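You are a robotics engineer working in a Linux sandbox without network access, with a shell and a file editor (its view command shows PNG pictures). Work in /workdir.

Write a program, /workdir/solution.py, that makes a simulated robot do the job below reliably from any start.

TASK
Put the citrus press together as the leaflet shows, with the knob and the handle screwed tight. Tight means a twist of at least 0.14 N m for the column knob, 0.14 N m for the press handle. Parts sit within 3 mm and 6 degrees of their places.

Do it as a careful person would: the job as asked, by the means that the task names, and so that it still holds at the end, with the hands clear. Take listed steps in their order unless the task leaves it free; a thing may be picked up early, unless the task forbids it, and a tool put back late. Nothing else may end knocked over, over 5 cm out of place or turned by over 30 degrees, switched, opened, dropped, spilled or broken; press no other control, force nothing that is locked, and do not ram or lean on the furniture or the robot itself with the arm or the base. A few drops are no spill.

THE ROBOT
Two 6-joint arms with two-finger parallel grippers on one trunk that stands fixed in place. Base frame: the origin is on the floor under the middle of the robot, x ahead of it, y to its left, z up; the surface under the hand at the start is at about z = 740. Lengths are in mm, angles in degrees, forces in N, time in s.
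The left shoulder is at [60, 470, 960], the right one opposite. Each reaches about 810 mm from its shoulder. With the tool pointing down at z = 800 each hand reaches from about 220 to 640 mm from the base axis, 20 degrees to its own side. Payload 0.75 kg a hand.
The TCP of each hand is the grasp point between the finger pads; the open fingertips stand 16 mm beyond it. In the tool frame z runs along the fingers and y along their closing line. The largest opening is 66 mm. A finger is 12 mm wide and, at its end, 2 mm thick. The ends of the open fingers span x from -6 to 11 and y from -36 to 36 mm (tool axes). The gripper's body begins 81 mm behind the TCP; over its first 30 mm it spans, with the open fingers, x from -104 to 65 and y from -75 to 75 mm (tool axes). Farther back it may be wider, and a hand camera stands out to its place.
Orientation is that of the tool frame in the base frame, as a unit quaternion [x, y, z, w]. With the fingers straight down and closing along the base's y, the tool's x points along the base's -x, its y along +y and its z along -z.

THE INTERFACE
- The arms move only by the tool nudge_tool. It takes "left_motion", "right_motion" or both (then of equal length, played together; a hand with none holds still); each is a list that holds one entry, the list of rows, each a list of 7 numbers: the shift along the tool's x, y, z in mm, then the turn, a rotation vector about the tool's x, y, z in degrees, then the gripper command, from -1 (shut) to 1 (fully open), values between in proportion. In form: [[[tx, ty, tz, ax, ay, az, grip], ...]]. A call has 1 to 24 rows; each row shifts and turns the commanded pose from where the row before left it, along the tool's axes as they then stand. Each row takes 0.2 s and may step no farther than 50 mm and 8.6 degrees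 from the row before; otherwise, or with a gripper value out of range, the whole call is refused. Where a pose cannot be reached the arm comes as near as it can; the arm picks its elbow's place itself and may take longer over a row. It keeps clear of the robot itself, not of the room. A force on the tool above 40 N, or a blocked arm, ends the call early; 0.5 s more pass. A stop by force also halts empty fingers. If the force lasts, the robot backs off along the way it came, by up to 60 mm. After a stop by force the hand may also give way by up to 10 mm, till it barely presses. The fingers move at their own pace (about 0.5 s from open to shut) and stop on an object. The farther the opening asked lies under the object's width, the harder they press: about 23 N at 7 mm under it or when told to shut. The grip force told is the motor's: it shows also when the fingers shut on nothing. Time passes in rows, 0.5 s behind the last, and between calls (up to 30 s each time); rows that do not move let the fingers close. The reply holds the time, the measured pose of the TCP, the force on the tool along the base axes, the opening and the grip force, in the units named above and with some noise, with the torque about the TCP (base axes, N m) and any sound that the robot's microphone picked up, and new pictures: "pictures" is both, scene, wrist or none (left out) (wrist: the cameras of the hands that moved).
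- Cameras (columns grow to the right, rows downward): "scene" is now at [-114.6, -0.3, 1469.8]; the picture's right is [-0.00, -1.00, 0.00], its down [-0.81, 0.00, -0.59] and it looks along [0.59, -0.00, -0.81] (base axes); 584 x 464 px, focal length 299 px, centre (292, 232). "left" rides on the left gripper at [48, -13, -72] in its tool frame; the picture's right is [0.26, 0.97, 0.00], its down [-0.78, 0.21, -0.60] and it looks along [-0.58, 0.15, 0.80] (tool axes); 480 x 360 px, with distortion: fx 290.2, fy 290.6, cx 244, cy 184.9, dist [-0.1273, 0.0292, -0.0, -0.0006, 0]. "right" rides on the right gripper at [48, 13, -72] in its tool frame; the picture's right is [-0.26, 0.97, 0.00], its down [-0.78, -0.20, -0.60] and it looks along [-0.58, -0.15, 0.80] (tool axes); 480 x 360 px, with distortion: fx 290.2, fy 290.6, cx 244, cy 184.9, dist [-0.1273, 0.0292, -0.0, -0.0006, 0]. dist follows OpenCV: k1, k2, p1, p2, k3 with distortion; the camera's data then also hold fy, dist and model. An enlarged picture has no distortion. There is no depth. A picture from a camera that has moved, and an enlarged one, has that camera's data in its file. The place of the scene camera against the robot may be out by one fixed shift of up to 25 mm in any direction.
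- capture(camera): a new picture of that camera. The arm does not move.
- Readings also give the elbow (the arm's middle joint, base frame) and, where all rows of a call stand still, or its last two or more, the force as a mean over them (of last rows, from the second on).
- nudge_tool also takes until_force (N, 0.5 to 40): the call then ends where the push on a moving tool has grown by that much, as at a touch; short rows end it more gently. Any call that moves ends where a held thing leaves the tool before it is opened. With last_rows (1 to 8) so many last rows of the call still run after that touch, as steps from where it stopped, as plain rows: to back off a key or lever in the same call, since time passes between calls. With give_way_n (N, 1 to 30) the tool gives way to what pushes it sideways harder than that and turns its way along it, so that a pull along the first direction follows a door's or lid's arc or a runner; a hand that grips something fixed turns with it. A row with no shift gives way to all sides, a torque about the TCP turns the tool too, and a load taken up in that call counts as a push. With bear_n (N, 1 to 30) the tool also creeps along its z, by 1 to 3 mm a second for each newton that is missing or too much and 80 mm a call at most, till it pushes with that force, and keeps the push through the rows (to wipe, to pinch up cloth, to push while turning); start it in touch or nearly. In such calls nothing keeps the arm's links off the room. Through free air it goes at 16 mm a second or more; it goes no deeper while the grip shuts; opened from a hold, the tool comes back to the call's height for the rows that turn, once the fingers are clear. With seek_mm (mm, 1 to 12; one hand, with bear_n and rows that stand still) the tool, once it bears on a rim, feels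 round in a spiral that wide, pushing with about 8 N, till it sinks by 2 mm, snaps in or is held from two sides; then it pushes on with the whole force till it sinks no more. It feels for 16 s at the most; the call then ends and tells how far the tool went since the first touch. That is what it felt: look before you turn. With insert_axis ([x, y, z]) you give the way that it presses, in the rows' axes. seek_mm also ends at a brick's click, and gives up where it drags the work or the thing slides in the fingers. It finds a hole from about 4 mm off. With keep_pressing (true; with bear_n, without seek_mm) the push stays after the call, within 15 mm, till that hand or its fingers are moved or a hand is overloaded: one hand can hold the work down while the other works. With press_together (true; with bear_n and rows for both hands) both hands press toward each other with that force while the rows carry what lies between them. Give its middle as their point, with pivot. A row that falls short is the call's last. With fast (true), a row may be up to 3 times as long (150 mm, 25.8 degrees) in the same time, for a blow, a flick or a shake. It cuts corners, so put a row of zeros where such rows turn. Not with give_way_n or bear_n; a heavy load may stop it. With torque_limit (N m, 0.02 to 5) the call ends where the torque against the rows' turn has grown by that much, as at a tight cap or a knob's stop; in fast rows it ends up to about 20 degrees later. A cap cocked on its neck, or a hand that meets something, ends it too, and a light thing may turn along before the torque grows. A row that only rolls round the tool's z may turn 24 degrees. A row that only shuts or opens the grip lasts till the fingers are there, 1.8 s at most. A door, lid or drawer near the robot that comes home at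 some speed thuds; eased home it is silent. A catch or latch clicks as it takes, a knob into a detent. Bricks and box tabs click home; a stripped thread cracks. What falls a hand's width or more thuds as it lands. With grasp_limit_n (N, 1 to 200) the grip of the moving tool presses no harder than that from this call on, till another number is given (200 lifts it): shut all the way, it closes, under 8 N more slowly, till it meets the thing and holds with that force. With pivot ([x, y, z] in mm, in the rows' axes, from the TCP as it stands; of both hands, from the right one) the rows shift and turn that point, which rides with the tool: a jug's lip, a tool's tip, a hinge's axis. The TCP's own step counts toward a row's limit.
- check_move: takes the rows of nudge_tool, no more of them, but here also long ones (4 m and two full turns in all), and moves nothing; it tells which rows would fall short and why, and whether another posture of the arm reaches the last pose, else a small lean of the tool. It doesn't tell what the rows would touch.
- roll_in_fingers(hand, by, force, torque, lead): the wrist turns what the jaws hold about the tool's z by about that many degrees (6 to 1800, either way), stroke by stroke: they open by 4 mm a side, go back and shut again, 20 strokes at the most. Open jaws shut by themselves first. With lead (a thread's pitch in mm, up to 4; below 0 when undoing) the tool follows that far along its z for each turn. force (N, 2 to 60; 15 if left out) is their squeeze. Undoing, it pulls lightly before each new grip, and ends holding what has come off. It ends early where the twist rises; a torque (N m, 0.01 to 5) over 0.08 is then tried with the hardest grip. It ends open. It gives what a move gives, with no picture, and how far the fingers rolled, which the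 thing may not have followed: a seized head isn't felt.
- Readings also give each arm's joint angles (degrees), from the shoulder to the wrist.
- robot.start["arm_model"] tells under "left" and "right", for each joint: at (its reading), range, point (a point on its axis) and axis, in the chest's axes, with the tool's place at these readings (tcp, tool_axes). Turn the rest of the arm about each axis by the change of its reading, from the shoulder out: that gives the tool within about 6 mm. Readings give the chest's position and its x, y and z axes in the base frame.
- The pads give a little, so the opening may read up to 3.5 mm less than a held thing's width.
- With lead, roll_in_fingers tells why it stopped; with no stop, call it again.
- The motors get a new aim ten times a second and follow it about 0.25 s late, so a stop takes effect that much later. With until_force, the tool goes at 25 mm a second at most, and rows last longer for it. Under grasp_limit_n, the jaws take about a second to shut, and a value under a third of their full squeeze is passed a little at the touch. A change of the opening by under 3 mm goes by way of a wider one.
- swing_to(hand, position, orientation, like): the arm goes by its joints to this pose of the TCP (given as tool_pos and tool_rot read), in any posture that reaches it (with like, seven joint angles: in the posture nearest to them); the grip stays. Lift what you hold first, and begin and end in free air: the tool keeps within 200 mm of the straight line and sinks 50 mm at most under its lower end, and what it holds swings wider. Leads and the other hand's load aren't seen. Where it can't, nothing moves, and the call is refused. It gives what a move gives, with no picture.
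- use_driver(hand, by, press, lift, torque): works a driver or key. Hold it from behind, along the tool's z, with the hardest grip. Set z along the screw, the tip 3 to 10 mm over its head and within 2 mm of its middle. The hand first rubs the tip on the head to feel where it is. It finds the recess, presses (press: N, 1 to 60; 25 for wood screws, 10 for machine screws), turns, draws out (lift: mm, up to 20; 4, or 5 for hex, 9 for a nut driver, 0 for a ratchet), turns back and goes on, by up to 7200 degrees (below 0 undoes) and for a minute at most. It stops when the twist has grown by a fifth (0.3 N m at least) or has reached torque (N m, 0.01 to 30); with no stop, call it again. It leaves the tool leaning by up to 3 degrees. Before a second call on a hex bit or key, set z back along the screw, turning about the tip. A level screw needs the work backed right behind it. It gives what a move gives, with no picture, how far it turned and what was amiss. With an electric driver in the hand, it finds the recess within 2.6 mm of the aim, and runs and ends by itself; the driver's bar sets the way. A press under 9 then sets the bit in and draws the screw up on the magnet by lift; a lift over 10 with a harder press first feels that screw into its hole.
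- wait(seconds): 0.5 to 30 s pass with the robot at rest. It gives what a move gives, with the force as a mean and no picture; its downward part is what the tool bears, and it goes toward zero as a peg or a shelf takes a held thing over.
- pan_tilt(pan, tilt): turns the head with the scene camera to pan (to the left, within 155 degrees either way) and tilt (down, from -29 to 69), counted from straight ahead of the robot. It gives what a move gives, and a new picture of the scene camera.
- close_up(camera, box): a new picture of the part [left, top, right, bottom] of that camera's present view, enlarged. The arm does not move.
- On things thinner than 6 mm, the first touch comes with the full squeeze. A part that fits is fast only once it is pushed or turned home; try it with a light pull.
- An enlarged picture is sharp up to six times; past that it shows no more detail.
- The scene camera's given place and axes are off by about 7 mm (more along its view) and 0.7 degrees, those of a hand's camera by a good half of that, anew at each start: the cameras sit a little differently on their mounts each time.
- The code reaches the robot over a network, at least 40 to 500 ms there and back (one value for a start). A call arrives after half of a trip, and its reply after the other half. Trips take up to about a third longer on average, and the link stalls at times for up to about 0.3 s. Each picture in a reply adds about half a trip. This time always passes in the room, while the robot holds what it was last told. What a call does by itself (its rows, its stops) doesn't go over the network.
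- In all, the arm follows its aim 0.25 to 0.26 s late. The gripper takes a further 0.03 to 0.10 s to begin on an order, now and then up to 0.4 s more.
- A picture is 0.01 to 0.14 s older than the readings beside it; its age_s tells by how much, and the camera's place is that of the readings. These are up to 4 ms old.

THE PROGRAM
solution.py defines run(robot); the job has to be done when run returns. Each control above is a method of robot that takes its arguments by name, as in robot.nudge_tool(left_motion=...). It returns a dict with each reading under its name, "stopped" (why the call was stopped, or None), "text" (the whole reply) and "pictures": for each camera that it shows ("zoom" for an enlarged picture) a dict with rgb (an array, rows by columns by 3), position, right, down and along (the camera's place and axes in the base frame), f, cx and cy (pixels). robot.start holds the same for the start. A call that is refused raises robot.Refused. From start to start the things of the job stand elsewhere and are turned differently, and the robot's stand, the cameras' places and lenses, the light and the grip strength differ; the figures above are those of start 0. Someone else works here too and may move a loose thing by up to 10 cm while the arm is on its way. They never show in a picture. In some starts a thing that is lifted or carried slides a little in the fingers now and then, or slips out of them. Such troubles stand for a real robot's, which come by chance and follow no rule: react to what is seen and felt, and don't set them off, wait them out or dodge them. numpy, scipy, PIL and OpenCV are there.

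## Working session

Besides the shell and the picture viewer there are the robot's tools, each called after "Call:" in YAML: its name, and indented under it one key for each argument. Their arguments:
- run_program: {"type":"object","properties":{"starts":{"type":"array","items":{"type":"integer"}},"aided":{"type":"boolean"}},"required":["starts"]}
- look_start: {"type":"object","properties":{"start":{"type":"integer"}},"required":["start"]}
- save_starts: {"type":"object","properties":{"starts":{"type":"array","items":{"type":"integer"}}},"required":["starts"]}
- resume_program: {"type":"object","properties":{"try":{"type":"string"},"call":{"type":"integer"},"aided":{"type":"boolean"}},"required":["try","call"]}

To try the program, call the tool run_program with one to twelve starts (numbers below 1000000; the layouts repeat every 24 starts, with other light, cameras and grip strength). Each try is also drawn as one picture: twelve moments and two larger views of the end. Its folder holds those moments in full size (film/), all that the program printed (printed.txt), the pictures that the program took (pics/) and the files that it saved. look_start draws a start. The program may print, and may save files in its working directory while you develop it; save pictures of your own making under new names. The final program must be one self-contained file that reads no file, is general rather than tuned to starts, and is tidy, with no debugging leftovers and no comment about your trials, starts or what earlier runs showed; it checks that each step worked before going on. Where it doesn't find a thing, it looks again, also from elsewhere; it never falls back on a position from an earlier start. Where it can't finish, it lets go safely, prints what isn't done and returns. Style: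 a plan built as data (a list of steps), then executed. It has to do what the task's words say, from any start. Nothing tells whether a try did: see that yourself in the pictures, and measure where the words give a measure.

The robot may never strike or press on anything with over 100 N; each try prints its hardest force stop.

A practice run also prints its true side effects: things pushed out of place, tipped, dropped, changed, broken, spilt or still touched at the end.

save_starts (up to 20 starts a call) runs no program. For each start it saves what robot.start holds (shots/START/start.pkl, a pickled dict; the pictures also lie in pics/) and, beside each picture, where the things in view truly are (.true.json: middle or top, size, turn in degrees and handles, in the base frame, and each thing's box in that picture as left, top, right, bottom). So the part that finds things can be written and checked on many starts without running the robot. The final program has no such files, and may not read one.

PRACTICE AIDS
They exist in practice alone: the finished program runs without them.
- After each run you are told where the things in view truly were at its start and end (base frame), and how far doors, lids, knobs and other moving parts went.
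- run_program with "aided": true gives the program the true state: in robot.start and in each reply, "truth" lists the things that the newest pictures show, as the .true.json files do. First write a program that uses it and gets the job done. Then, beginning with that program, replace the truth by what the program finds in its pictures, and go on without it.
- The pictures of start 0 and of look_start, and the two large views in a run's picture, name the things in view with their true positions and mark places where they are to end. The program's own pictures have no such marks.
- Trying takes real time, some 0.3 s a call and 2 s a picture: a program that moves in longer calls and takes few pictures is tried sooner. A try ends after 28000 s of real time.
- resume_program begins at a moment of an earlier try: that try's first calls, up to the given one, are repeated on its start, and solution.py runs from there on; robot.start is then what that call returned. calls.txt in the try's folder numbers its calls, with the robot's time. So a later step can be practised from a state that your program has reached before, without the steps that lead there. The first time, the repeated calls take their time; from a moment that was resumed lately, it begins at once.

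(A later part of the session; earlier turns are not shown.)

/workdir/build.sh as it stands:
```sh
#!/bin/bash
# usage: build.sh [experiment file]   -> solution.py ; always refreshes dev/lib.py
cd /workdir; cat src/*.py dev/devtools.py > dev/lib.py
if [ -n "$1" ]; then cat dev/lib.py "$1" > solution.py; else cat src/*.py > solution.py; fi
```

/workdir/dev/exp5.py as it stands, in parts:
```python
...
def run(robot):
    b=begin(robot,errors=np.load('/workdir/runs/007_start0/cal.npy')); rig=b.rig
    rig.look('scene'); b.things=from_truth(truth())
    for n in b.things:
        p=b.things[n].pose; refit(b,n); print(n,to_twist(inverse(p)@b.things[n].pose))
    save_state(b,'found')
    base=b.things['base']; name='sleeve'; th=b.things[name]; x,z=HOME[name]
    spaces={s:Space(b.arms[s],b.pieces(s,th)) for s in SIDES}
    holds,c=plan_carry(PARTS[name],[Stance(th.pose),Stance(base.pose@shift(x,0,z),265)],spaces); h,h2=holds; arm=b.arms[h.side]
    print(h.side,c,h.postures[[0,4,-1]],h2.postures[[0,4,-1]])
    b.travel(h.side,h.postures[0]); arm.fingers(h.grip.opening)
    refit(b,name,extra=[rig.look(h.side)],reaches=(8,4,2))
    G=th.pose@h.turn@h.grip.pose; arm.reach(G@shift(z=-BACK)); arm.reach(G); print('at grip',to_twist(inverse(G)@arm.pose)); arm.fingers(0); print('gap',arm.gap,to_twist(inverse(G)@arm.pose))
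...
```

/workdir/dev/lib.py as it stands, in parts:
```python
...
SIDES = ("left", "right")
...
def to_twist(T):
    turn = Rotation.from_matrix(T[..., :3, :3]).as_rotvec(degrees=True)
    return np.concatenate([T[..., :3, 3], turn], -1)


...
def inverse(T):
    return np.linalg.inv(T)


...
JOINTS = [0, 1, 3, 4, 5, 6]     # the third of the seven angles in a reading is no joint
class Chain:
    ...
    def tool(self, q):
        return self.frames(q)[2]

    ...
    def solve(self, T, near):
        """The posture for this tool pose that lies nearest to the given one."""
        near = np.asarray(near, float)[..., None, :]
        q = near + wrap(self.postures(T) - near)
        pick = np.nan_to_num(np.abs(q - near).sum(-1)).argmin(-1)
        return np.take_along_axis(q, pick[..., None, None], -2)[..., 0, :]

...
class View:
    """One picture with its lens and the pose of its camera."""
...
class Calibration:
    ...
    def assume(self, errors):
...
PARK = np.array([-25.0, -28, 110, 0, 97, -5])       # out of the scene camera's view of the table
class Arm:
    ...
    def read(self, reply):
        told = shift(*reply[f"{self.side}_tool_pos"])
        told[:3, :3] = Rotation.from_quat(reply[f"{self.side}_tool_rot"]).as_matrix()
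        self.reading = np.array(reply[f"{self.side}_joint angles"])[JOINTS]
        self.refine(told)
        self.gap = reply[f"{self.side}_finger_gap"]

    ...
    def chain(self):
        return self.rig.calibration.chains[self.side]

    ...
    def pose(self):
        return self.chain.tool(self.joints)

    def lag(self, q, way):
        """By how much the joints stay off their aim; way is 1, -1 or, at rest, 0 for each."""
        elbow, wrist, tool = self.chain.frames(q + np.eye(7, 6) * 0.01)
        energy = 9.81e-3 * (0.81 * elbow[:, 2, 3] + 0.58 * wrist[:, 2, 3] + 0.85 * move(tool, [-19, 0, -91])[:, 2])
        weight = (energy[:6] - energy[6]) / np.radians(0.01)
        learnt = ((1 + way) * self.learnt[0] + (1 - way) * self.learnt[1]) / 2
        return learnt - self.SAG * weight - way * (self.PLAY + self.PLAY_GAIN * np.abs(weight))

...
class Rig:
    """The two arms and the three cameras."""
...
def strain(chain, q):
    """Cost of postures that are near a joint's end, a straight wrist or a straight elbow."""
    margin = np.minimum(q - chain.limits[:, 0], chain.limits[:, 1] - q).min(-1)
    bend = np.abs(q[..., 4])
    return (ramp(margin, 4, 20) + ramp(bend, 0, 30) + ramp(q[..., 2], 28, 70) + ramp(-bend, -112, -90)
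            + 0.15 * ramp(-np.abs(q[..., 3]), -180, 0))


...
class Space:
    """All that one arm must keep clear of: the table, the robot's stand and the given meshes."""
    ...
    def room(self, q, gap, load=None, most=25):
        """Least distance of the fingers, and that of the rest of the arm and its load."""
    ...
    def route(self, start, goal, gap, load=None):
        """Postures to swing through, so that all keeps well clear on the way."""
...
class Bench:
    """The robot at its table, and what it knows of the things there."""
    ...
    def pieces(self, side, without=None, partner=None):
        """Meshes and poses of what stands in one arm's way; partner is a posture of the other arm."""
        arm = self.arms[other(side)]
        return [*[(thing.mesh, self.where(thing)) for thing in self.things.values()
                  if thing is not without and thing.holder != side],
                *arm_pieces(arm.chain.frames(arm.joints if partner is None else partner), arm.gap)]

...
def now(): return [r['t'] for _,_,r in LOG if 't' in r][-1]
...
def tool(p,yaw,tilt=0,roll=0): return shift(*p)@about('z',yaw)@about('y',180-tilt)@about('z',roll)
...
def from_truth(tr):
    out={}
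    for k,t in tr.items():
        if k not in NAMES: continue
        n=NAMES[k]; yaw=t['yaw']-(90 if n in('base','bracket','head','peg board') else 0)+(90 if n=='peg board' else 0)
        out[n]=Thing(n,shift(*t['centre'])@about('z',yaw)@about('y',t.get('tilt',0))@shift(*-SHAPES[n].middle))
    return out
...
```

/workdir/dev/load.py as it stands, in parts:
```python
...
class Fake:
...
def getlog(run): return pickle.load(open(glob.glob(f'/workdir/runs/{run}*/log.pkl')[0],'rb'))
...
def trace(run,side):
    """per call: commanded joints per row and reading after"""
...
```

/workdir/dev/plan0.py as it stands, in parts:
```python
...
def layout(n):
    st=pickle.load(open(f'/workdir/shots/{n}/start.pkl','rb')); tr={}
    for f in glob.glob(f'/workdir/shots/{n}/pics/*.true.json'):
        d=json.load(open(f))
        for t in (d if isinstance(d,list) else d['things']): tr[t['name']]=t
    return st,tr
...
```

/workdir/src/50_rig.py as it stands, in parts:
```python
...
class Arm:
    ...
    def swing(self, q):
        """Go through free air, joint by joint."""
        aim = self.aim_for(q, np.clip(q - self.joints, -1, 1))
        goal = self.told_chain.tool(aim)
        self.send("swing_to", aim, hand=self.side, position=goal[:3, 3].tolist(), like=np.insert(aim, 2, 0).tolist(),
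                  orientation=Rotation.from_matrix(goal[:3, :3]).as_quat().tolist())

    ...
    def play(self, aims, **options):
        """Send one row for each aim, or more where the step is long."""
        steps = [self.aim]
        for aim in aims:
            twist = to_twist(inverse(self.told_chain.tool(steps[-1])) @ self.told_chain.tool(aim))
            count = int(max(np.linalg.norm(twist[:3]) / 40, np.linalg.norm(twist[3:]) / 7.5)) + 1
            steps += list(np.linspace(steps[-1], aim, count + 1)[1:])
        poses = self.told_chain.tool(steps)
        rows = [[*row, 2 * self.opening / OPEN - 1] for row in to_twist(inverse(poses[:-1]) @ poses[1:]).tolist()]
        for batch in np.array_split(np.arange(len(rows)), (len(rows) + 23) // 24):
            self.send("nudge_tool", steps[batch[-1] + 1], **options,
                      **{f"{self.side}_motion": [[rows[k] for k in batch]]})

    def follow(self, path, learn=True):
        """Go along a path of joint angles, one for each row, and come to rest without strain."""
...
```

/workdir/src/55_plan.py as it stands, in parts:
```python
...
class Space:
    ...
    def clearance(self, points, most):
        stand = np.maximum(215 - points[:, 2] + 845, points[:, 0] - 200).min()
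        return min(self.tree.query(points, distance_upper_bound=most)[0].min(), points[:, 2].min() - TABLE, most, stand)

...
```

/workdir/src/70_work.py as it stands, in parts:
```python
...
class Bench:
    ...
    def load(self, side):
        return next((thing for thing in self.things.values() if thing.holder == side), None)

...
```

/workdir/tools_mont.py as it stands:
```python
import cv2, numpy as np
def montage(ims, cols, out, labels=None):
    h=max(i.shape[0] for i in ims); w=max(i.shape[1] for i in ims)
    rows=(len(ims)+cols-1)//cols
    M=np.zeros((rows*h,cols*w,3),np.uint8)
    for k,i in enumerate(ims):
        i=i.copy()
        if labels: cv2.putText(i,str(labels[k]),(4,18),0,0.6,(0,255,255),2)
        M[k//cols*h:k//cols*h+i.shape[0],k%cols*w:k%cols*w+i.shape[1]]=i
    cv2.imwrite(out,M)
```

Call:
run_program:
  starts: [0]
  aided: true

```text
start 0: the program ran to its end; ended at 15 s after 16 calls; force stops 0; side effects: none; picture: runs/008_start0/film.png
truly, at the start (base frame, mm): press base middle [500.0, 18.0, 874.0], turned -81.0 degrees; juice cup middle [322.0, 28.0, 768.0], turned 64.0 degrees; spacer sleeve middle [571.0, 224.0, 785.0], turned -171.0 degrees; ring bracket middle [440.0, 262.0, 754.0], turned -110.0 degrees; juice funnel middle [410.0, -329.0, 764.0], turned -159.0 degrees; strainer cone middle [548.0, -146.0, 761.0], turned 117.0 degrees; coil spring middle [663.0, 152.0, 777.0], turned -63.0 degrees; press head middle [498.0, 421.0, 768.0], turned -90.0 degrees; column knob middle [449.0, -144.0, 754.0], turned -97.0 degrees; press handle middle [559.0, -395.0, 789.0], turned -16.0 degrees; drying ring middle [381.0, -229.0, 760.0], turned 90.0 degrees; peg board middle [548.0, -295.0, 751.0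], turned -90.0 degrees
truly, at the end (base frame, mm): press base middle [500.0, 18.0, 874.0], turned -81.0 degrees; juice cup middle [322.0, 28.0, 768.0], turned 64.0 degrees; spacer sleeve middle [571.0, 224.0, 785.0], turned -171.0 degrees; ring bracket middle [440.0, 262.0, 754.0], turned -110.0 degrees; juice funnel middle [410.0, -329.0, 764.0], turned -159.0 degrees; strainer cone middle [548.0, -146.0, 761.0], turned 117.0 degrees; coil spring middle [663.0, 152.0, 777.0], turned -63.0 degrees; press head middle [498.0, 421.0, 768.0], turned -90.0 degrees; column knob middle [449.0, -144.0, 754.0], turned -97.0 degrees; press handle middle [559.0, -395.0, 789.0], turned -16.0 degrees; yellow bitters bottle middle [323.0, -860.0, 807.0], turned 6.0 degrees; blue glass cloth middle [308.0, 814.0, 755.0]
base [-0.48 -2.21  0.3   0.02  0.16  0.04]
cup [ 2.03  0.31  0.13 -0.19 -0.12  0.84]
sleeve [-4.16 -2.32 -0.12 -0.    0.13  0.64]
bracket [ 0.37 -2.92  0.22 -0.17  0.15  0.4 ]
funnel [-0.62 -0.31 -0.46  0.11  0.02 -0.13]
strainer [ 0.27 -2.1   0.21 -0.17  0.21  0.65]
spring [-1.47  2.13  0.02 -0.09 -0.01 -0.96]
head [-0.23 -3.85  0.31 -0.03  0.23  0.35]
knob [-1.2   1.56 -0.04  0.03  0.   -3.88]
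handle [ 1.93  0.35  0.01  0.01 -0.04  0.16]
drying ring [ 1.26  0.27  0.38 -0.23  0.07 -0.07]
peg board [-0.36  2.55 -0.07 -0.26 -0.06 -0.12]
state found call 16 t 6.5
left 0.16114159898783234 [[ 46.13  45.88  90.65 -80.01  55.94 127.8 ]
 [ 41.71  50.91  85.49 -82.8   52.95 127.09]
 [ 41.68  43.64  86.98 -78.58  53.87 119.99]] [[  31.14   46.42   85.53  101.03   30.29 -121.83]
 [  33.63   54.35   74.     96.74   27.85 -115.09]
 [  33.53   33.92   58.05   44.08   41.95  -53.31]]
Traceback (most recent call last):
  File "solution.py", line 1215, in run
    try: f(robot)
         ~^^^^^^^
  File "solution.py", line 1278, in run
    b.travel(h.side,h.postures[0]); arm.fingers(h.grip.opening)
    ~~~~~~~~^^^^^^^^^^^^^^^^^^^^^^
  File "solution.py", line 1146, in travel
    for q in Space(arm, self.pieces(side)).route(arm.joints, goal, arm.gap, self.load(side)):
             ~~~~~~~~~~~~~~~~~~~~~~~~~~~~~~~~~~~^^^^^^^^^^^^^^^^^^^^^^^^^^^^^^^^^^^^^^^^^^^^
  File "solution.py", line 1045, in route
    raise Trouble("there is no free way for the arm")
<run_path>.Trouble: there is no free way for the arm
```

```bash
cd /workdir/dev; cat > t12.py <<'E'
from plan0 import *
st,tr=layout(0); rig=Rig(Fake(st)); b=Bench(rig); b.things=from_truth(tr)
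for a in rig.arms.values(): a.reading=PARK.copy()
a=rig.arms['left']; sp=Space(a,b.pieces('left')); goal=np.array([ 46.13,45.88,90.65,-80.01,55.94,127.8 ])
print(a.pose[:3,3])
for p in np.linspace(0,1,11): q=PARK+p*(goal-PARK); print(np.array(sp.room(q,66,most=60)),a.chain.tool(q)[:3,3],strain(a.chain,q))
E
python3 t12.py
```

```text
[ 252.36  559.7  1094.93]
[   4.16 -165.96] [ 252.36  559.7  1094.93] 0.1012396694214876
[  38.61 -127.58] [ 287.94  572.74 1077.34] 0.017600576986570315
[ 60.   -88.48] [ 328.11  577.05 1058.59] 0.0011854815000000001
[ 60.  -51.8] [ 371.59  570.99 1038.5 ] 0.002667333375000001
[ 60.   -16.91] [ 416.45  553.1  1016.64] 0.0047419260000000005
[60.   13.95] [460.02 522.37 992.34] 0.007409259375
[60.   38.78] [499.01 478.55 964.79] 0.010669333500000005
[60.   55.93] [529.7  422.47 933.14] 0.014522148375000009
[60 60] [548.37 356.27 896.67] 0.018967704000000002
[12.91 60.  ] [551.71 283.4  854.86] 0.024006000375
[22.89 48.13] [537.37 208.54 807.51] 0.0296370375
```

```bash
cd /workdir; python3 - <<'E'
s=open('src/55_plan.py').read()
s=s.replace("stand = np.maximum(215 - points[:, 2] + 845, points[:, 0] - 200).min()","stand = np.maximum(points[:, 0] - 180, points[:, 2] - 1020).min()")
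open('src/55_plan.py','w').write(s)
E
./build.sh dev/exp5.py; cd dev; python3 t12.py
```

```text
[ 252.36  559.7  1094.93]
[60.   32.73] [ 252.36  559.7  1094.93] 0.1012396694214876
[60 60] [ 287.94  572.74 1077.34] 0.017600576986570315
[60 60] [ 328.11  577.05 1058.59] 0.0011854815000000001
[60 60] [ 371.59  570.99 1038.5 ] 0.002667333375000001
[60 60] [ 416.45  553.1  1016.64] 0.0047419260000000005
[60 60] [460.02 522.37 992.34] 0.007409259375
[60 60] [499.01 478.55 964.79] 0.010669333500000005
[60 60] [529.7  422.47 933.14] 0.014522148375000009
[60 60] [548.37 356.27 896.67] 0.018967704000000002
[12.91 60.  ] [551.71 283.4  854.86] 0.024006000375
[22.89 48.13] [537.37 208.54 807.51] 0.0296370375
```

Call:
run_program:
  starts: [0]
  aided: true

```text
start 0: the program ran to its end; ended at 50 s after 33 calls; force stops 0; side effects: cp sleeve is still touched; picture: runs/009_start0/film.png
truly, at the start (base frame, mm): press base middle [500.0, 18.0, 874.0], turned -81.0 degrees; juice cup middle [322.0, 28.0, 768.0], turned 64.0 degrees; spacer sleeve middle [571.0, 224.0, 785.0], turned -171.0 degrees; ring bracket middle [440.0, 262.0, 754.0], turned -110.0 degrees; juice funnel middle [410.0, -329.0, 764.0], turned -159.0 degrees; strainer cone middle [548.0, -146.0, 761.0], turned 117.0 degrees; coil spring middle [663.0, 152.0, 777.0], turned -63.0 degrees; press head middle [498.0, 421.0, 768.0], turned -90.0 degrees; column knob middle [449.0, -144.0, 754.0], turned -97.0 degrees; press handle middle [559.0, -395.0, 789.0], turned -16.0 degrees; drying ring middle [381.0, -229.0, 760.0], turned 90.0 degrees; peg board middle [548.0, -295.0, 751.0], turned -90.0 degrees
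truly, at the end (base frame, mm): press base middle [500.0, 18.0, 874.0], turned -81.0 degrees; juice cup middle [322.0, 28.0, 768.0], turned 64.0 degrees; spacer sleeve middle [572.0, 224.0, 839.0], turned -170.0 degrees; ring bracket middle [440.0, 262.0, 754.0], turned -110.0 degrees; juice funnel middle [410.0, -329.0, 764.0], turned -159.0 degrees; strainer cone middle [548.0, -146.0, 761.0], turned 117.0 degrees; coil spring middle [663.0, 152.0, 777.0], turned -63.0 degrees; press head middle [498.0, 421.0, 768.0], turned -90.0 degrees; column knob middle [449.0, -144.0, 754.0], turned -97.0 degrees; press handle middle [559.0, -395.0, 789.0], turned -16.0 degrees; yellow bitters bottle middle [323.0, -860.0, 807.0], turned 6.0 degrees
base [-0.43 -2.29  0.31  0.01  0.13  0.04]
cup [ 2.13  0.27  0.13 -0.19 -0.15  0.82]
sleeve [-4.25 -2.4  -0.13 -0.    0.14  0.48]
bracket [ 0.4  -2.94  0.22 -0.17  0.16  0.39]
funnel [-0.13 -0.72 -0.11 -1.95  0.01  2.56]
strainer [ 0.37 -2.06  0.22 -0.19  0.2   0.6 ]
spring [-1.58  2.25  0.03 -0.03  0.   -0.72]
head [-0.28 -3.92  0.31 -0.03  0.23  0.35]
knob [-1.28  1.65 -0.06  0.02 -0.02  2.71]
handle [ 1.92  0.39  0.01  0.01 -0.03  0.07]
drying ring [ 1.33  0.26  0.38 -0.24  0.08 -0.05]
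peg board [-0.43  2.62 -0.07 -0.24 -0.07 -0.14]
state found call 16 t 6.5
left 0.1614524194859094 [[  7.    41.67 100.19 -86.91 -47.58  46.04]
 [ 11.22  47.52  93.4  -84.32 -44.88  47.06]
 [ 11.23  39.9   94.84 -90.55 -44.6   55.83]] [[  31.13   46.41   85.53  100.96   30.3  -121.75]
 [  33.62   54.34   74.     96.67   27.86 -115.02]
 [  33.53   33.92   58.04   44.08   41.99  -53.28]]
at grip [-0.6  -0.63 -0.16  0.16 -0.12  0.14]
gap 34.6 [-0.7  -0.19  0.03  0.05  0.02  0.11]
gap 34.6
  File "solution.py", line 1283, in run
    b.travel(h.side,h2.postures[-1])
    ~~~~~~~~^^^^^^^^^^^^^^^^^^^^^^^^
  File "solution.py", line 1148, in travel
    arm.swing(part)
    ~~~~~~~~~^^^^^^
  File "solution.py", line 777, in swing
    self.send("swing_to", aim, hand=self.side, position=goal[:3, 3].tolist(), like=np.insert(aim, 2, 0).tolist(),
    ~~~~~~~~~^^^^^^^^^^^^^^^^^^^^^^^^^^^^^^^^^^^^^^^^^^^^^^^^^^^^^^^^^^^^^^^^^^^^^^^^^^^^^^^^^^^^^^^^^^^^^^^^^^^^
              orientation=Rotation.from_matrix(goal[:3, :3]).as_quat().tolist())
              ^^^^^^^^^^^^^^^^^^^^^^^^^^^^^^^^^^^^^^^^^^^^^^^^^^^^^^^^^^^^^^^^^^
  File "solution.py", line 781, in send
    reply = self.rig.call(control, **arguments)
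  File "solution.py", line 848, in call
    raise Trouble(f"{control} was refused: {refusal}") from None
<run_path>.Trouble: swing_to was refused: it found no way there; nothing moved
```

```bash
cd /workdir; python3 - <<'E'
s=open('src/70_work.py').read()
s=s.replace("""        for q in Space(arm, self.pieces(side)).route(arm.joints, goal, arm.gap, self.load(side)):
            for part in np.linspace(arm.joints, q, int(np.abs(q - arm.joints).max() / 100) + 2)[1:]:
                arm.swing(part)
""","""        arm.follow(Space(arm, self.pieces(side)).route(arm.joints, goal, arm.gap, self.load(side)), learn=False)
        print("travel", side, arm.joints - goal, now())
""")
open('src/70_work.py','w').write(s)
s=open('src/50_rig.py').read()
s=s.replace("""            twist = to_twist(inverse(self.told_chain.tool(steps[-1])) @ self.told_chain.tool(aim))
            count = int(max(np.linalg.norm(twist[:3]) / 40, np.linalg.norm(twist[3:]) / 7.5)) + 1
""","""            poses = self.told_chain.tool(np.linspace(steps[-1], aim, 9))
            longest = 8 * np.linalg.norm(to_twist(inverse(poses[:-1]) @ poses[1:]).reshape(-1, 2, 3), axis=-1).max(0)
            count = int(max(*longest / [40, 7.5], np.abs(aim - steps[-1]).max() / 10)) + 1
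""")
open('src/50_rig.py','w').write(s)
s=open('dev/exp5.py').read()
s=s.replace("; print(n,to_twist(inverse(p)@b.things[n].pose))","")
open('dev/exp5.py','w').write(s)
E
./build.sh dev/exp5.py
```

```text
(no output)
```

Call:
run_program:
  starts: [0]
  aided: true

```text
start 0: the program ran to its end; ended at 107 s after 62 calls; force stops 0; side effects: none; picture: runs/010_start0/film.png
truly, at the start (base frame, mm): press base middle [500.0, 18.0, 874.0], turned -81.0 degrees; juice cup middle [322.0, 28.0, 768.0], turned 64.0 degrees; spacer sleeve middle [571.0, 224.0, 785.0], turned -171.0 degrees; ring bracket middle [440.0, 262.0, 754.0], turned -110.0 degrees; juice funnel middle [410.0, -329.0, 764.0], turned -159.0 degrees; strainer cone middle [548.0, -146.0, 761.0], turned 117.0 degrees; coil spring middle [663.0, 152.0, 777.0], turned -63.0 degrees; press head middle [498.0, 421.0, 768.0], turned -90.0 degrees; column knob middle [449.0, -144.0, 754.0], turned -97.0 degrees; press handle middle [559.0, -395.0, 789.0], turned -16.0 degrees; drying ring middle [381.0, -229.0, 760.0], turned 90.0 degrees; peg board middle [548.0, -295.0, 751.0], turned -90.0 degrees
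truly, at the end (base frame, mm): press base middle [500.0, 18.0, 874.0], turned -81.0 degrees; juice cup middle [322.0, 28.0, 768.0], turned 64.0 degrees; spacer sleeve middle [560.0, 28.0, 801.0], turned 100.0 degrees; ring bracket middle [440.0, 262.0, 754.0], turned -110.0 degrees; juice funnel middle [410.0, -329.0, 764.0], turned -159.0 degrees; strainer cone middle [548.0, -146.0, 761.0], turned 117.0 degrees; coil spring middle [663.0, 152.0, 777.0], turned -63.0 degrees; press head middle [498.0, 421.0, 768.0], turned -90.0 degrees; column knob middle [449.0, -144.0, 754.0], turned -97.0 degrees; press handle middle [559.0, -395.0, 789.0], turned -16.0 degrees; leaflet middle [721.0, -220.0, 873.0], turned -90.0 degrees; drying ring middle [381.0, -229.0, 760.0], turned 90.0 degrees; peg board middle [548.0, -295.0, 751.0], turned -90.0 degrees
state found call 16 t 6.5
left 0.16113789639028944 [[ 46.14  45.91  90.59 -79.95  56.   127.78]
 [ 41.72  50.94  85.44 -82.74  53.01 127.07]
 [ 41.69  43.67  86.93 -78.53  53.93 119.98]] [[  31.14   46.42   85.53  101.03   30.26 -121.83]
 [  33.63   54.35   73.99   96.73   27.83 -115.09]
 [  33.53   33.93   58.05   44.05   41.94  -53.28]]
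travel left [-0.04 -0.22  0.16  0.03  0.24 -0.3 ] 27.1
at grip [ 0.45 -0.49  0.12  0.09  0.03  0.32]
gap 34.7 [ 0.39 -0.35  0.03  0.01  0.06 -0.12]
gap 34.7
travel left [ 0.01  0.02  0.29  0.47 -0.24 -0.15] 59.6
observer [ 37.63  24.41  71.79  24.31  42.83 -49.28]
travel right [ 0.31  0.19 -0.49 -0.13 -0.05  0.22] 65.3
state hover call 34 t 65.3
[[ 0. -1.]
 [ 1.  0.]]
[ 0.69 -0.5  -0.63 -0.18 -0.1  -0.03]
hover in hand [ 0.42 -0.74  1.12 -0.52 -0.37  1.07] base [-2.58 -0.39  0.   -0.08 -0.09  0.15]
[ 0.19 -4.16 -0.24 -0.67 -0.4   0.88]
[ 0.85 -2.71  0.19 -0.28 -0.18 -0.26] [-0.72  0.37 -2.13 -0.13  0.04  0.1 ]
low in hand [-0.13  0.46 -0.26  0.03  0.03  0.19] base [-0.38 -0.39 -0.   -0.07  0.    0.12]
[-1.75  0.76 -3.14 -0.13  0.14  0.16]
servo [ 0.47 -1.59 -0.27 -0.27  0.02 -0.11]
servo [ 0.64 -0.25  1.55 -0.01 -0.09  0.12]
servo [-0.61  0.41 -0.87 -0.23  0.06  0.27]
servo [-0.37 -0.79 -0.27  0.05  0.13 -0.3 ]
low2 in hand [ 0.14  0.1   0.19 -0.02 -0.07  0.28] base [-0.11 -0.35 -0.06 -0.06  0.01  0.1 ]
[-0.87 -0.59 -0.32 -0.04  0.06 -0.1 ]
state low call 50 t 82.1
down [-0.05 -0.19  0.61 -0.24  0.16  0.19]
in in hand [ 0.16  0.04  0.01  0.08 -0.07 -0.49] base [-0.09 -0.18 -0.   -0.03  0.    0.04]
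[-0.26 -0.26  0.48 -0.07  0.16 -0.42]
200 [ 1.23  0.06  3.16  0.02 -0.26 -0.18]
120 [ 0.93 -0.63  0.17 -0.08 -0.1  -0.12]
40 [ 1.39 -0.89  1.26 -0.03 -0.12 -0.11]
13 [ 1.84 -0.47  3.75  0.13 -0.44 -0.17]
[ 0.45  1.81 16.7   0.38 -0.12 87.43]
state sleeve call 62 t 106.2
```

View /workdir/runs/010_start0/sheet1.png

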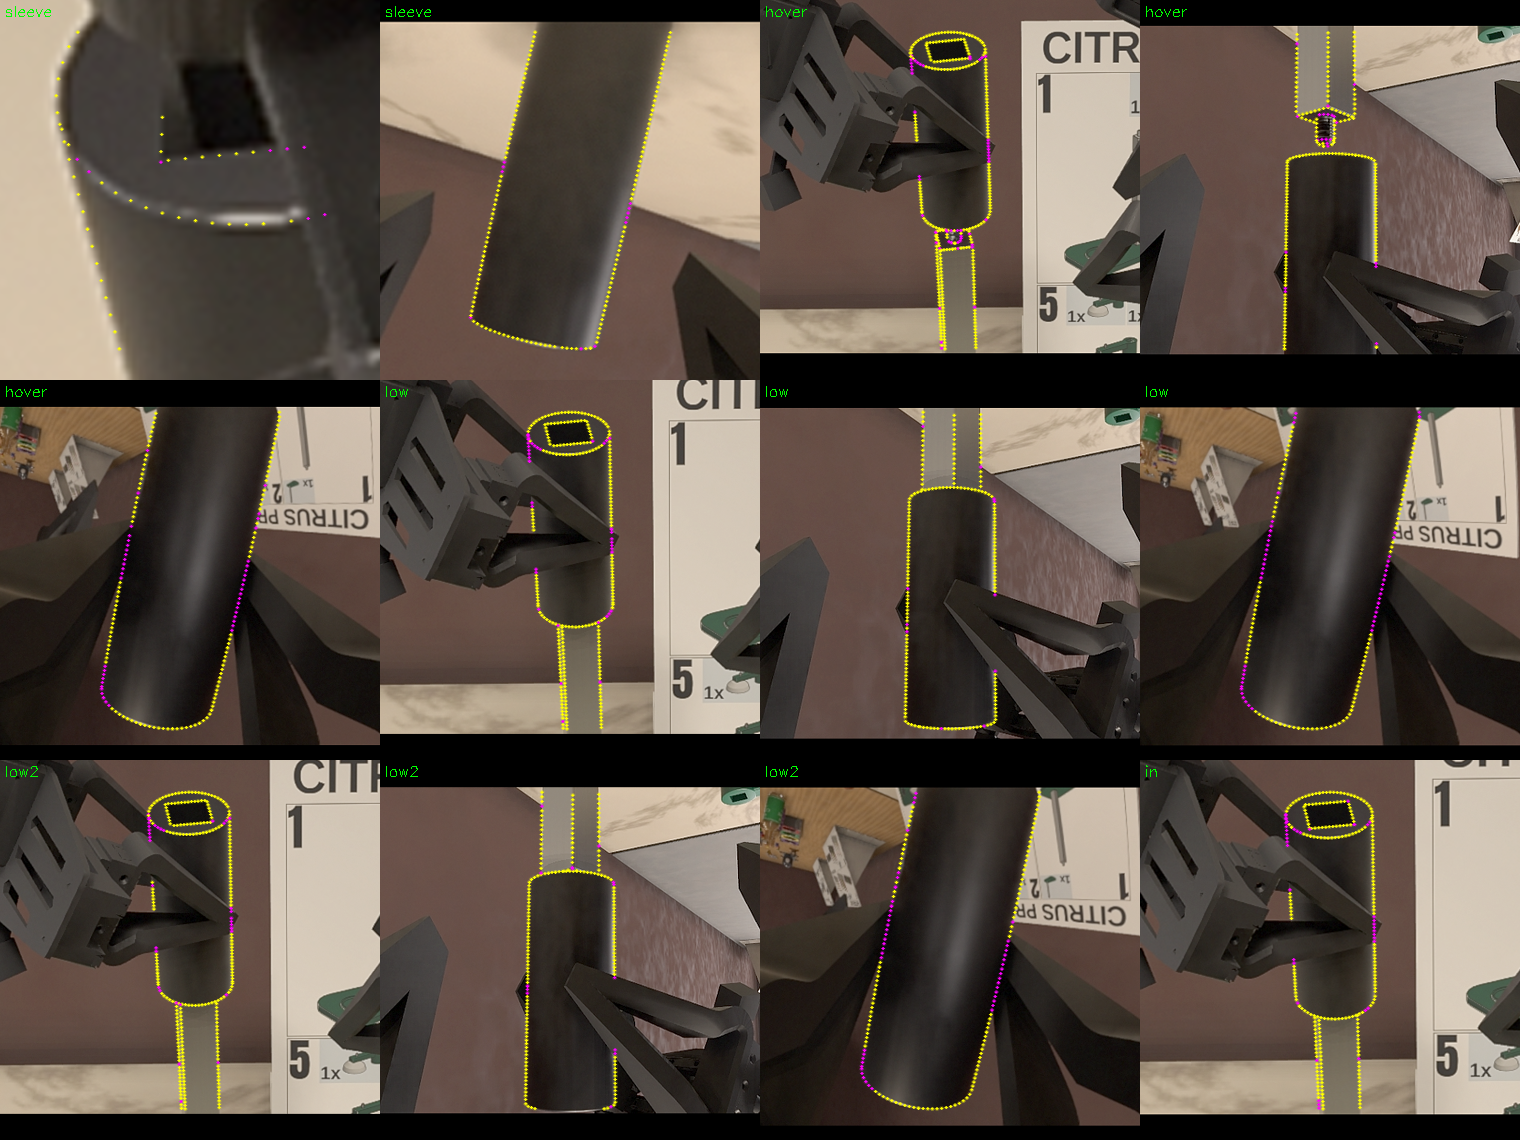

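```bash
cd /workdir/dev; cat > t11.py <<'E'
from load import *
run=sys.argv[1]; side=sys.argv[2]
tr=trace(run,side)
rig=Rig(Fake(getlog(run)[0][2])); a=rig.arms[side]; rig.calibration.assume(np.load('/workdir/runs/007_start0/cal.npy'))
prev=None
for i,n,t,aims,aim,rd,r in tr:
    if int(sys.argv[3])<=i<=int(sys.argv[4]) and aims is not None:
        pa=aims[-2] if len(aims)>1 else aims[-1]
        print(i,len(aims),'moved',rd-prev,' push-rd',pa-rd+a.lag(rd+a.offsets,np.zeros(6)),'rest',aim-rd+a.lag(rd+a.offsets,np.zeros(6)))
    prev=rd
print(rd,a.lag(rd+a.offsets,np.ones(6))-a.lag(rd+a.offsets,np.zeros(6)))
E
python3 t11.py 010 left 18 60
```

```text
18 15 moved [ 17.98  35.64 -17.42 -22.78 -16.69  37.02]  push-rd [-0.19  1.4  -0.62  0.15 -0.5   0.01] rest [ 0.04  0.21 -0.16 -0.03 -0.24  0.3 ]
19 1 moved [-0.   -0.01  0.03 -0.28 -0.3   0.35]  push-rd [ 0.04  0.23 -0.18  0.26  0.07 -0.05] rest [ 0.04  0.23 -0.18  0.26  0.07 -0.05]
22 5 moved [-0.33 -0.77  2.02 -1.58 -1.72  0.2 ]  push-rd [-0.15 -1.21  0.34 -0.32 -0.24  0.53] rest [ 0.08 -0.03 -0.12 -0.14  0.02  0.24]
23 5 moved [ 0.24 -0.04 -0.33 -0.29  0.37  0.2 ]  push-rd [ 0.08 -1.19 -0.25 -0.14 -0.13  0.54] rest [-0.12 -0.    0.16  0.1  -0.33  0.15]
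24 5 moved [-0.21 -0.04  0.32  0.15 -0.42 -0.07]  push-rd [-0.11  0.43  0.25  0.18 -0.17  0.65] rest [ 0.03  0.04 -0.08  0.01  0.08  0.24]
25 5 moved [ 0.02  0.02 -0.05  0.08  0.16  0.11]  push-rd [ 0.14  1.21 -0.36 -0.04  0.17  0.64] rest [ 0.02  0.02 -0.08 -0.06 -0.05  0.18]
26 9 moved [-4.38  5.21 -5.52 -2.99 -3.07 -0.6 ]  push-rd [-0.11  1.25 -0.34 -0.04 -0.13 -0.41] rest [ 0.02  0.03 -0.03  0.14  0.06  0.06]
27 5 moved [ 0.07  0.23 -0.1   0.29  0.32 -0.41]  push-rd [ 0.01  0.93  0.15  0.03 -0.07 -0.09] rest [-0.05 -0.19  0.07 -0.1  -0.23  0.42]
28 5 moved [-0.03 -0.09  0.02 -0.41 -0.32  0.62]  push-rd [-0.14 -1.34  0.35  0.18 -0.08  0.31] rest [-0.02 -0.18  0.05  0.25 -0.02 -0.08]
29 5 moved [-0.01 -0.05  0.02  0.21 -0.02 -0.6 ]  push-rd [-0.15 -1.38  0.4   0.09  0.06  0.13] rest [-0.02 -0.18  0.06  0.13  0.02  0.39]
30 1 moved [ 0.   -0.01 -0.03  0.13  0.04  0.33]  push-rd [-0.02 -0.17  0.08  0.   -0.02  0.06] rest [-0.02 -0.17  0.08  0.   -0.02  0.06]
31 10 moved [-0.11 -7.29  1.53  4.56  0.44 -7.17]  push-rd [-0.07 -1.4   0.31  0.11  0.36 -0.17] rest [ 0.07 -0.18 -0.05  0.13  0.29 -0.02]
32 19 moved [  0.96 -22.67 -21.7   44.34  -9.97 -72.93]  push-rd [-0.27  0.14  0.8  -5.79  0.97  9.53] rest [ 0.15  1.23 -0.88  0.67  0.21 -0.44]
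33 18 moved [  -8.79   13.77   -8.64   80.26   -0.04 -100.93]  push-rd [-0.09  1.11  0.04 -0.37  0.54  0.03] rest [ 0.02 -0.17 -0.3  -0.35  0.34  0.28]
35 5 moved [ 0.02 -0.    0.56  0.4  -0.32 -0.6 ]  push-rd [-0.04 -1.53  0.33 -0.11 -0.09 -0.09] rest [-0.   -0.25 -0.   -0.1   0.11  0.16]
39 5 moved [-0.32  0.72 -1.33  0.13  1.45 -0.91]  push-rd [-0.19  1.32 -0.7  -0.38  0.23  0.17] rest [-0.08 -0.   -0.37 -0.49  0.04  0.4 ]
40 6 moved [-0.17  0.46  2.8   2.2  -2.38 -3.29]  push-rd [-0.09  1.25  0.01 -0.3   0.08  0.34] rest [ 0.06 -0.14 -0.47 -0.4   0.25  0.48]
44 5 moved [ 0.14 -0.01 -0.42 -0.27  0.49  0.48]  push-rd [ 0.06  1.29 -0.68 -0.31  0.08  0.22] rest [-0.06 -0.1  -0.33 -0.3  -0.02  0.17]
45 5 moved [ 0.01 -0.02 -0.21 -0.25 -0.2   0.22]  push-rd [-0.19  1.12 -0.51 -0.09  0.09 -0.09] rest [-0.1  -0.07 -0.13 -0.07  0.12 -0.11]
46 5 moved [-0.12  0.06  0.25  0.05 -0.05 -0.02]  push-rd [-0.14  1.27 -0.01 -0.1   0.2  -0.38] rest [-0.02 -0.13 -0.31 -0.04  0.18 -0.25]
47 5 moved [ 0.02 -0.06 -0.02  0.21  0.33 -0.65]  push-rd [ 0.09 -0.53 -0.61 -0.19 -0.07 -0.02] rest [-0.02 -0.07 -0.33 -0.19 -0.12  0.26]
51 9 moved [ 0.04  0.46  1.45  1.22 -1.34 -1.48]  push-rd [ 0.03  1.24  0.31  0.44 -0.11 -0.97] rest [-0.08 -0.15  0.01  0.47 -0.16 -0.81]
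55 9 moved [ 0.07  1.76  5.56  7.99 -4.89 -9.81]  push-rd [ 0.09  1.26  0.5  -0.14 -0.26 -0.28] rest [-0.03 -0.13  0.2  -0.12 -0.31 -0.12]
56 13 moved [  0.05   5.98   5.75  16.62  -5.15 -19.55]  push-rd [-0.1   1.22  0.13 -0.26 -0.04 -0.09] rest [-0.08 -0.19 -0.17 -0.24 -0.09  0.08]
57 13 moved [  0.05   8.37   0.72  16.52  -1.51 -18.79]  push-rd [-0.26  1.36 -0.5  -0.1   0.02 -0.28] rest [-0.15 -0.06 -0.2  -0.08 -0.03 -0.11]
58 7 moved [-0.05  3.14 -0.65  5.3   0.26 -5.97]  push-rd [-0.22  1.58 -0.63 -0.57 -0.24  0.22] rest [-0.1   0.16 -0.33 -0.55 -0.2   0.38]
59 5 moved [-0.02  0.   -0.17 -0.83  0.04  0.75]  push-rd [-0.02 -0.12 -0.12  0.67 -0.01 -0.66] rest [-0.02 -0.12 -0.12  0.67 -0.01 -0.66]
60 1 moved [ 0.01 -0.01 -0.03  1.13  0.13 -1.06]  push-rd [-0.02 -0.12 -0.09 -0.46 -0.14  0.4 ] rest [-0.02 -0.12 -0.09 -0.46 -0.14  0.4 ]
[  30.97   46.38   83.34   99.52   31.86 -118.08] [-0.23 -1.23 -0.46 -0.18 -0.26 -0.29]
```

```bash
cd /workdir/dev; cat > t13.py <<'E'
from load import *
LOG=getlog('010')
np.set_printoptions(precision=3,suppress=True,linewidth=190)
rig=Rig(Fake(LOG[0][2])); a=rig.arms['right']
for i,(n,k,r) in enumerate(LOG):
    if 18<=i<=33 and 'right_tool_pos' in r: a.read(r); print(i,n[:5],r['right_tool_pos'],r['right_tool_rot'],r['right_joint angles'],a.reading)
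print(LOG[25][2]['text'])
a=rig.arms['left']
for i,(n,k,r) in enumerate(LOG):
    if 34<=i<=54:
        if 'left_tool_pos' in r: a.read(r); print(i,n[:5],r['left_tool_pos'],np.array(r['left_joint angles'])[JOINTS],a.reading, r['left_wrist_force'])
        if k.get('camera')=='left': T=View(r['pictures']['left']).told@inverse(rig.calibration.told_mounts['left']); print('   cam',T[:3,3],a.told_chain.solve(T,a.reading))
E
python3 t13.py
```

```text
18 nudge [246.3, -565.3, 1095.6] [0.179, 0.984, -0.026, -0.001] [-24.2, -28.3, 0.0, 110.1, -3.0, 97.6, -4.0] [-24.247 -28.334 110.141  -3.002  97.61   -4.019]
19 nudge [246.3, -565.3, 1095.6] [0.179, 0.984, -0.026, -0.001] [-24.2, -28.3, 0.0, 110.1, -3.0, 97.6, -4.0] [-24.247 -28.334 110.141  -3.002  97.61   -4.019]
22 nudge [246.2, -565.3, 1095.7] [0.179, 0.984, -0.027, 0.0] [-24.2, -28.3, 0.0, 110.1, -3.0, 97.6, -4.0] [-24.231 -28.391 110.16   -3.033  97.58   -4.013]
23 nudge [246.1, -565.3, 1095.8] [0.179, 0.984, -0.027, 0.0] [-24.2, -28.4, 0.0, 110.1, -3.0, 97.6, -4.0] [-24.237 -28.429 110.168  -3.037  97.576  -4.017]
24 nudge [246.1, -565.3, 1095.9] [0.179, 0.984, -0.027, 0.0] [-24.2, -28.4, 0.0, 110.1, -3.0, 97.6, -4.1] [-24.25  -28.434 110.152  -3.026  97.584  -4.073]
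25 nudge [246.1, -565.3, 1095.9] [0.179, 0.984, -0.027, 0.0] [-24.2, -28.4, 0.0, 110.1, -3.0, 97.6, -4.1] [-24.25  -28.434 110.152  -3.026  97.584  -4.073]
26 nudge [246.0, -565.3, 1096.0] [0.179, 0.984, -0.027, -0.001] [-24.2, -28.4, 0.0, 110.1, -3.0, 97.6, -4.1] [-24.248 -28.42  110.127  -3.04   97.641  -4.075]
27 nudge [246.3, -565.1, 1096.1] [0.179, 0.984, -0.028, 0.0] [-24.2, -28.4, 0.0, 110.1, -3.0, 97.6, -4.1] [-24.178 -28.438 110.118  -3.033  97.585  -4.039]
28 nudge [246.2, -565.1, 1096.1] [0.179, 0.984, -0.028, 0.0] [-24.2, -28.5, 0.0, 110.1, -3.0, 97.6, -4.1] [-24.185 -28.472 110.141  -3.038  97.572  -4.043]
29 nudge [246.2, -565.1, 1096.2] [0.179, 0.984, -0.028, 0.0] [-24.2, -28.5, 0.0, 110.1, -3.0, 97.6, -4.1] [-24.184 -28.476 110.126  -3.038  97.581  -4.043]
30 nudge [246.2, -565.1, 1096.2] [0.179, 0.984, -0.028, 0.0] [-24.2, -28.5, 0.0, 110.1, -3.0, 97.6, -4.1] [-24.184 -28.476 110.126  -3.038  97.581  -4.043]
31 nudge [246.1, -565.1, 1096.3] [0.179, 0.984, -0.028, 0.0] [-24.2, -28.5, 0.0, 110.1, -3.1, 97.6, -4.1] [-24.163 -28.494 110.121  -3.075  97.599  -4.035]
32 nudge [246.1, -565.1, 1096.4] [0.179, 0.983, -0.028, 0.001] [-24.2, -28.5, 0.0, 110.1, -3.1, 97.6, -4.1] [-24.172 -28.53  110.126  -3.065  97.569  -4.028]
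33 nudge [246.0, -565.1, 1096.5] [0.179, 0.983, -0.028, 0.001] [-24.2, -28.6, 0.0, 110.1, -3.1, 97.6, -4.1] [-24.178 -28.569 110.133  -3.069  97.566  -4.032]
t: 37.1
left_tool_pos: [538.2, 208.9, 816.5]
left_tool_rot: [-0.197, 0.841, 0.089, 0.496]
left_wrist_force: [0.6, -0.4, 0.0]
left_ft_torque: [-0.11, 0.13, -0.17]
left_finger_gap: 55.7
left_finger_force: 0.0
left_joint angles: [46.0, 44.4, 0.0, 92.2, -81.9, 55.2, 131.5]
left_elbow: [235.8, 289.8, 1134.6]
right_tool_pos: [246.1, -565.3, 1095.9]
right_tool_rot: [0.179, 0.984, -0.027, 0.0]
right_wrist_force: [2.7, -1.1, 0.9]
right_ft_torque: [0.0, 0.07, -0.03]
right_finger_gap: 65.9
right_finger_force: 0.2
right_joint angles: [-24.2, -28.4, 0.0, 110.1, -3.0, 97.6, -4.1]
right_elbow: [-22.6, -433.9, 1253.3]
left joints allow a turn about the tool's z of: [300.0, -40.0]
chest position: [0.2, -0.1, 960.0]
chest axes: [[1.0, 0.0, 0.0], [0.0, 1.0, 0.0], [0.0, 0.0, 1.0]]
head pan, tilt: [0.0, 48.9]
34 nudge [555.4, 24.7, 1070.5] [ 33.8  33.4  58.   44.4  42.6 -50.2] [ 33.792  33.378  58.011  44.424  42.554 -50.163] [7.6, -3.5, -0.2]
35 nudge [555.0, 24.6, 1067.4] [ 33.8  33.3  58.6  44.8  42.3 -50.8] [ 33.81   33.374  58.576  44.825  42.231 -50.764] [10.7, -6.7, 2.6]
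   cam [ 554.946   25.491 1066.647] [ 33.725  33.273  58.881  45.045  42.185 -51.109]
39 nudge [556.2, 24.8, 1067.1] [ 33.5  34.1  57.3  44.9  43.7 -51.7] [ 33.492  34.094  57.246  44.956  43.685 -51.676] [-10.4, 6.1, -5.9]
40 nudge [558.9, 26.4, 1047.9] [ 33.3  34.6  60.1  47.1  41.3 -55. ] [ 33.318  34.552  60.049  47.155  41.301 -54.964] [5.7, -3.4, -1.2]
   cam [ 559.032   27.347 1047.127] [ 33.213  34.493  60.287  47.383  41.299 -55.346]
44 nudge [557.2, 24.9, 1050.0] [ 33.5  34.5  59.6  46.9  41.8 -54.5] [ 33.463  34.542  59.628  46.886  41.796 -54.485] [-1.8, 0.1, -3.0]
45 nudge [558.3, 25.0, 1051.8] [ 33.5  34.5  59.4  46.6  41.6 -54.3] [ 33.471  34.519  59.416  46.636  41.594 -54.263] [-5.1, 2.7, -2.4]
46 nudge [559.0, 26.2, 1049.4] [ 33.3  34.5  59.7  46.7  41.6 -54.3] [ 33.35   34.577  59.663  46.69   41.546 -54.283] [4.7, -3.0, -1.6]
47 nudge [557.6, 25.7, 1050.0] [ 33.4  34.5  59.7  46.9  41.9 -54.9] [ 33.37   34.52   59.647  46.902  41.879 -54.933] [-9.1, 5.4, -5.4]
   cam [ 557.627   26.425 1049.687] [ 33.301  34.425  59.887  47.092  41.811 -55.155]
51 nudge [558.4, 25.5, 1037.7] [ 33.4  35.   61.1  48.1  40.5 -56.4] [ 33.407  34.978  61.1    48.126  40.54  -56.417] [-8.7, 5.6, -4.9]
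   cam [ 558.214   25.83  1037.543] [ 33.377  34.89   61.316  48.34   40.461 -56.902]
```

```bash
cd /workdir/dev; cat > t14.py <<'E'
from load import *
np.set_printoptions(precision=2,suppress=True,linewidth=190)
for run in ('007','010'):
  LOG=getlog(run)
  rig=Rig(Fake(LOG[0][2]))
  for i,(n,k,r) in enumerate(LOG):
    if 'left_tool_pos' in r:
        for a in rig.arms.values(): a.read(r)
        t0=r['t']
    if k.get('camera') in SIDES and (i>22 or run=='010'):
        s=k['camera']; a=rig.arms[s]; p=list(r['pictures'].values())[0]; T=View(p).told@inverse(rig.calibration.told_mounts[s]); print(run,i,s,n,list(r.keys())[:4],r.get('t',0)-t0,a.told_chain.solve(T,a.reading)-a.reading,T[:3,3]-a.told_chain.tool(a.reading)[:3,3],a.gap)
print(LOG[38][2]['text'], {k:v for k,v in LOG[38][2]['pictures']['left'].items() if k!='rgb'})
E
python3 t14.py
```

```text
007 23 right capture ['stopped', 'text', 'taken', 'truth'] -32.2 [ 0.13 -0.03  0.11 -0.03 -0.02  0.18] [-0.72  0.5  -0.21] 65.9
007 25 right capture ['stopped', 'text', 'taken', 'truth'] -35.4 [-0.03 -0.07  0.04  0.22 -0.04  0.44] [0.38 0.22 0.71] 65.9
007 27 right capture ['stopped', 'text', 'taken', 'truth'] -38.6 [-0.03 -0.03 -0.04 -0.07  0.02  0.21] [ 0.34 -0.3   0.41] 65.9
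007 29 right capture ['stopped', 'text', 'taken', 'truth'] -41.0 [ 0.27 -0.3   0.31 -0.34  0.06  0.04] [-0.86 -0.08  0.99] 65.9
007 31 right capture ['stopped', 'text', 'taken', 'truth'] -44.7 [-0.08 -0.15  0.15  0.01 -0.    0.1 ] [-0.65 -0.36 -0.22] 65.9
007 55 left close_up ['stopped', 'text', '4.19 times; it has an f, cx and cy of its own', 'truth'] -85.3 [ 0.02  0.03 -0.01 -0.05  0.02 -0.01] [-0.02 -0.07 -0.33] 66.1
007 57 left close_up ['stopped', 'text', '4.20 times; it has an f, cx and cy of its own', 'truth'] -88.1 [ 0.05  0.02  0.11 -0.29  0.03  0.28] [-0.27 -0.09 -0.43] 66.1
007 60 left close_up ['stopped', 'text', '1.53 times; it has an f, cx and cy of its own', 'truth'] -94.3 [ 0.01  0.19 -0.38 -0.18  0.26  0.05] [ 0.84 -0.29  0.18] 66.1
007 61 left close_up ['stopped', 'text', '3.86 times; it has an f, cx and cy of its own', 'truth'] -94.3 [ 0.02  0.19 -0.41 -0.19  0.28  0.05] [ 0.86 -0.38  0.28] 66.1
007 64 left close_up ['stopped', 'text', '4.09 times; it has an f, cx and cy of its own', 'truth'] -101.5 [-0.08  0.1  -0.22 -0.1   0.18  0.1 ] [0.84 0.57 0.16] 66.1
007 67 left close_up ['stopped', 'text', '2.69 times; it has an f, cx and cy of its own', 'truth'] -109.4 [-0.03 -0.06  0.    0.04 -0.15 -0.06] [0.15 0.44 0.09] 66.1
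007 89 left capture ['stopped', 'text', 'taken', 'truth'] -168.4 [-0.11  0.08  0.05  0.01  0.13 -0.18] [ 0.08  0.99 -0.94] 66.1
010 20 left capture ['stopped', 'text', 'taken', 'truth'] -28.3 [ 0.08  0.18 -0.1  -0.07  0.06  0.13] [-0.18 -0.66 -0.92] 55.7
010 37 right close_up ['stopped', 'text', '1.66 times; it has an f, cx and cy of its own', 'truth'] -67.1 [ 0.06  0.04 -0.11 -0.02 -0.03  0.12] [-0.04  0.7   0.45] 65.9
010 38 left capture ['stopped', 'text', 'taken', 'truth'] -67.1 [-0.09 -0.1   0.31  0.22 -0.05 -0.34] [-0.04  0.87 -0.75] 34.7
010 42 right close_up ['stopped', 'text', '1.66 times; it has an f, cx and cy of its own', 'truth'] -72.9 [ 0.05  0.02 -0.09  0.01 -0.02  0.11] [-0.08  0.59  0.47] 65.9
010 43 left capture ['stopped', 'text', 'taken', 'truth'] -72.9 [-0.11 -0.06  0.24  0.23 -0.   -0.38] [ 0.14  0.94 -0.76] 34.7
010 49 right close_up ['stopped', 'text', '1.66 times; it has an f, cx and cy of its own', 'truth'] -82.1 [ 0.08  0.02 -0.09 -0.09 -0.    0.15] [-0.25  0.69  0.42] 65.9
010 50 left capture ['stopped', 'text', 'taken', 'truth'] -82.1 [-0.07 -0.1   0.24  0.19 -0.07 -0.22] [ 0.05  0.72 -0.31] 34.7
010 53 right close_up ['stopped', 'text', '1.67 times; it has an f, cx and cy of its own', 'truth'] -86.8 [ 0.09  0.03 -0.09 -0.07 -0.03  0.14] [-0.24  0.78  0.35] 65.9
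010 54 left capture ['stopped', 'text', 'taken', 'truth'] -86.8 [-0.03 -0.09  0.22  0.21 -0.08 -0.48] [-0.19  0.34 -0.16] 34.7
taken {'position': array([ 507.1,   98.2, 1062.2]), 'right': array([ 0.81,  0.52, -0.28]), 'down': array([0.18, 0.22, 0.96]), 'along': array([ 0.56, -0.83,  0.09]), 'f': 290.2, 'cx': 244.0, 'cy': 184.9, 'fy': 290.6, 'dist': array([-0.13,  0.03, -0.  , -0.  ,  0.  ]), 'model': 'radial', 'age_s': 0.056}
```

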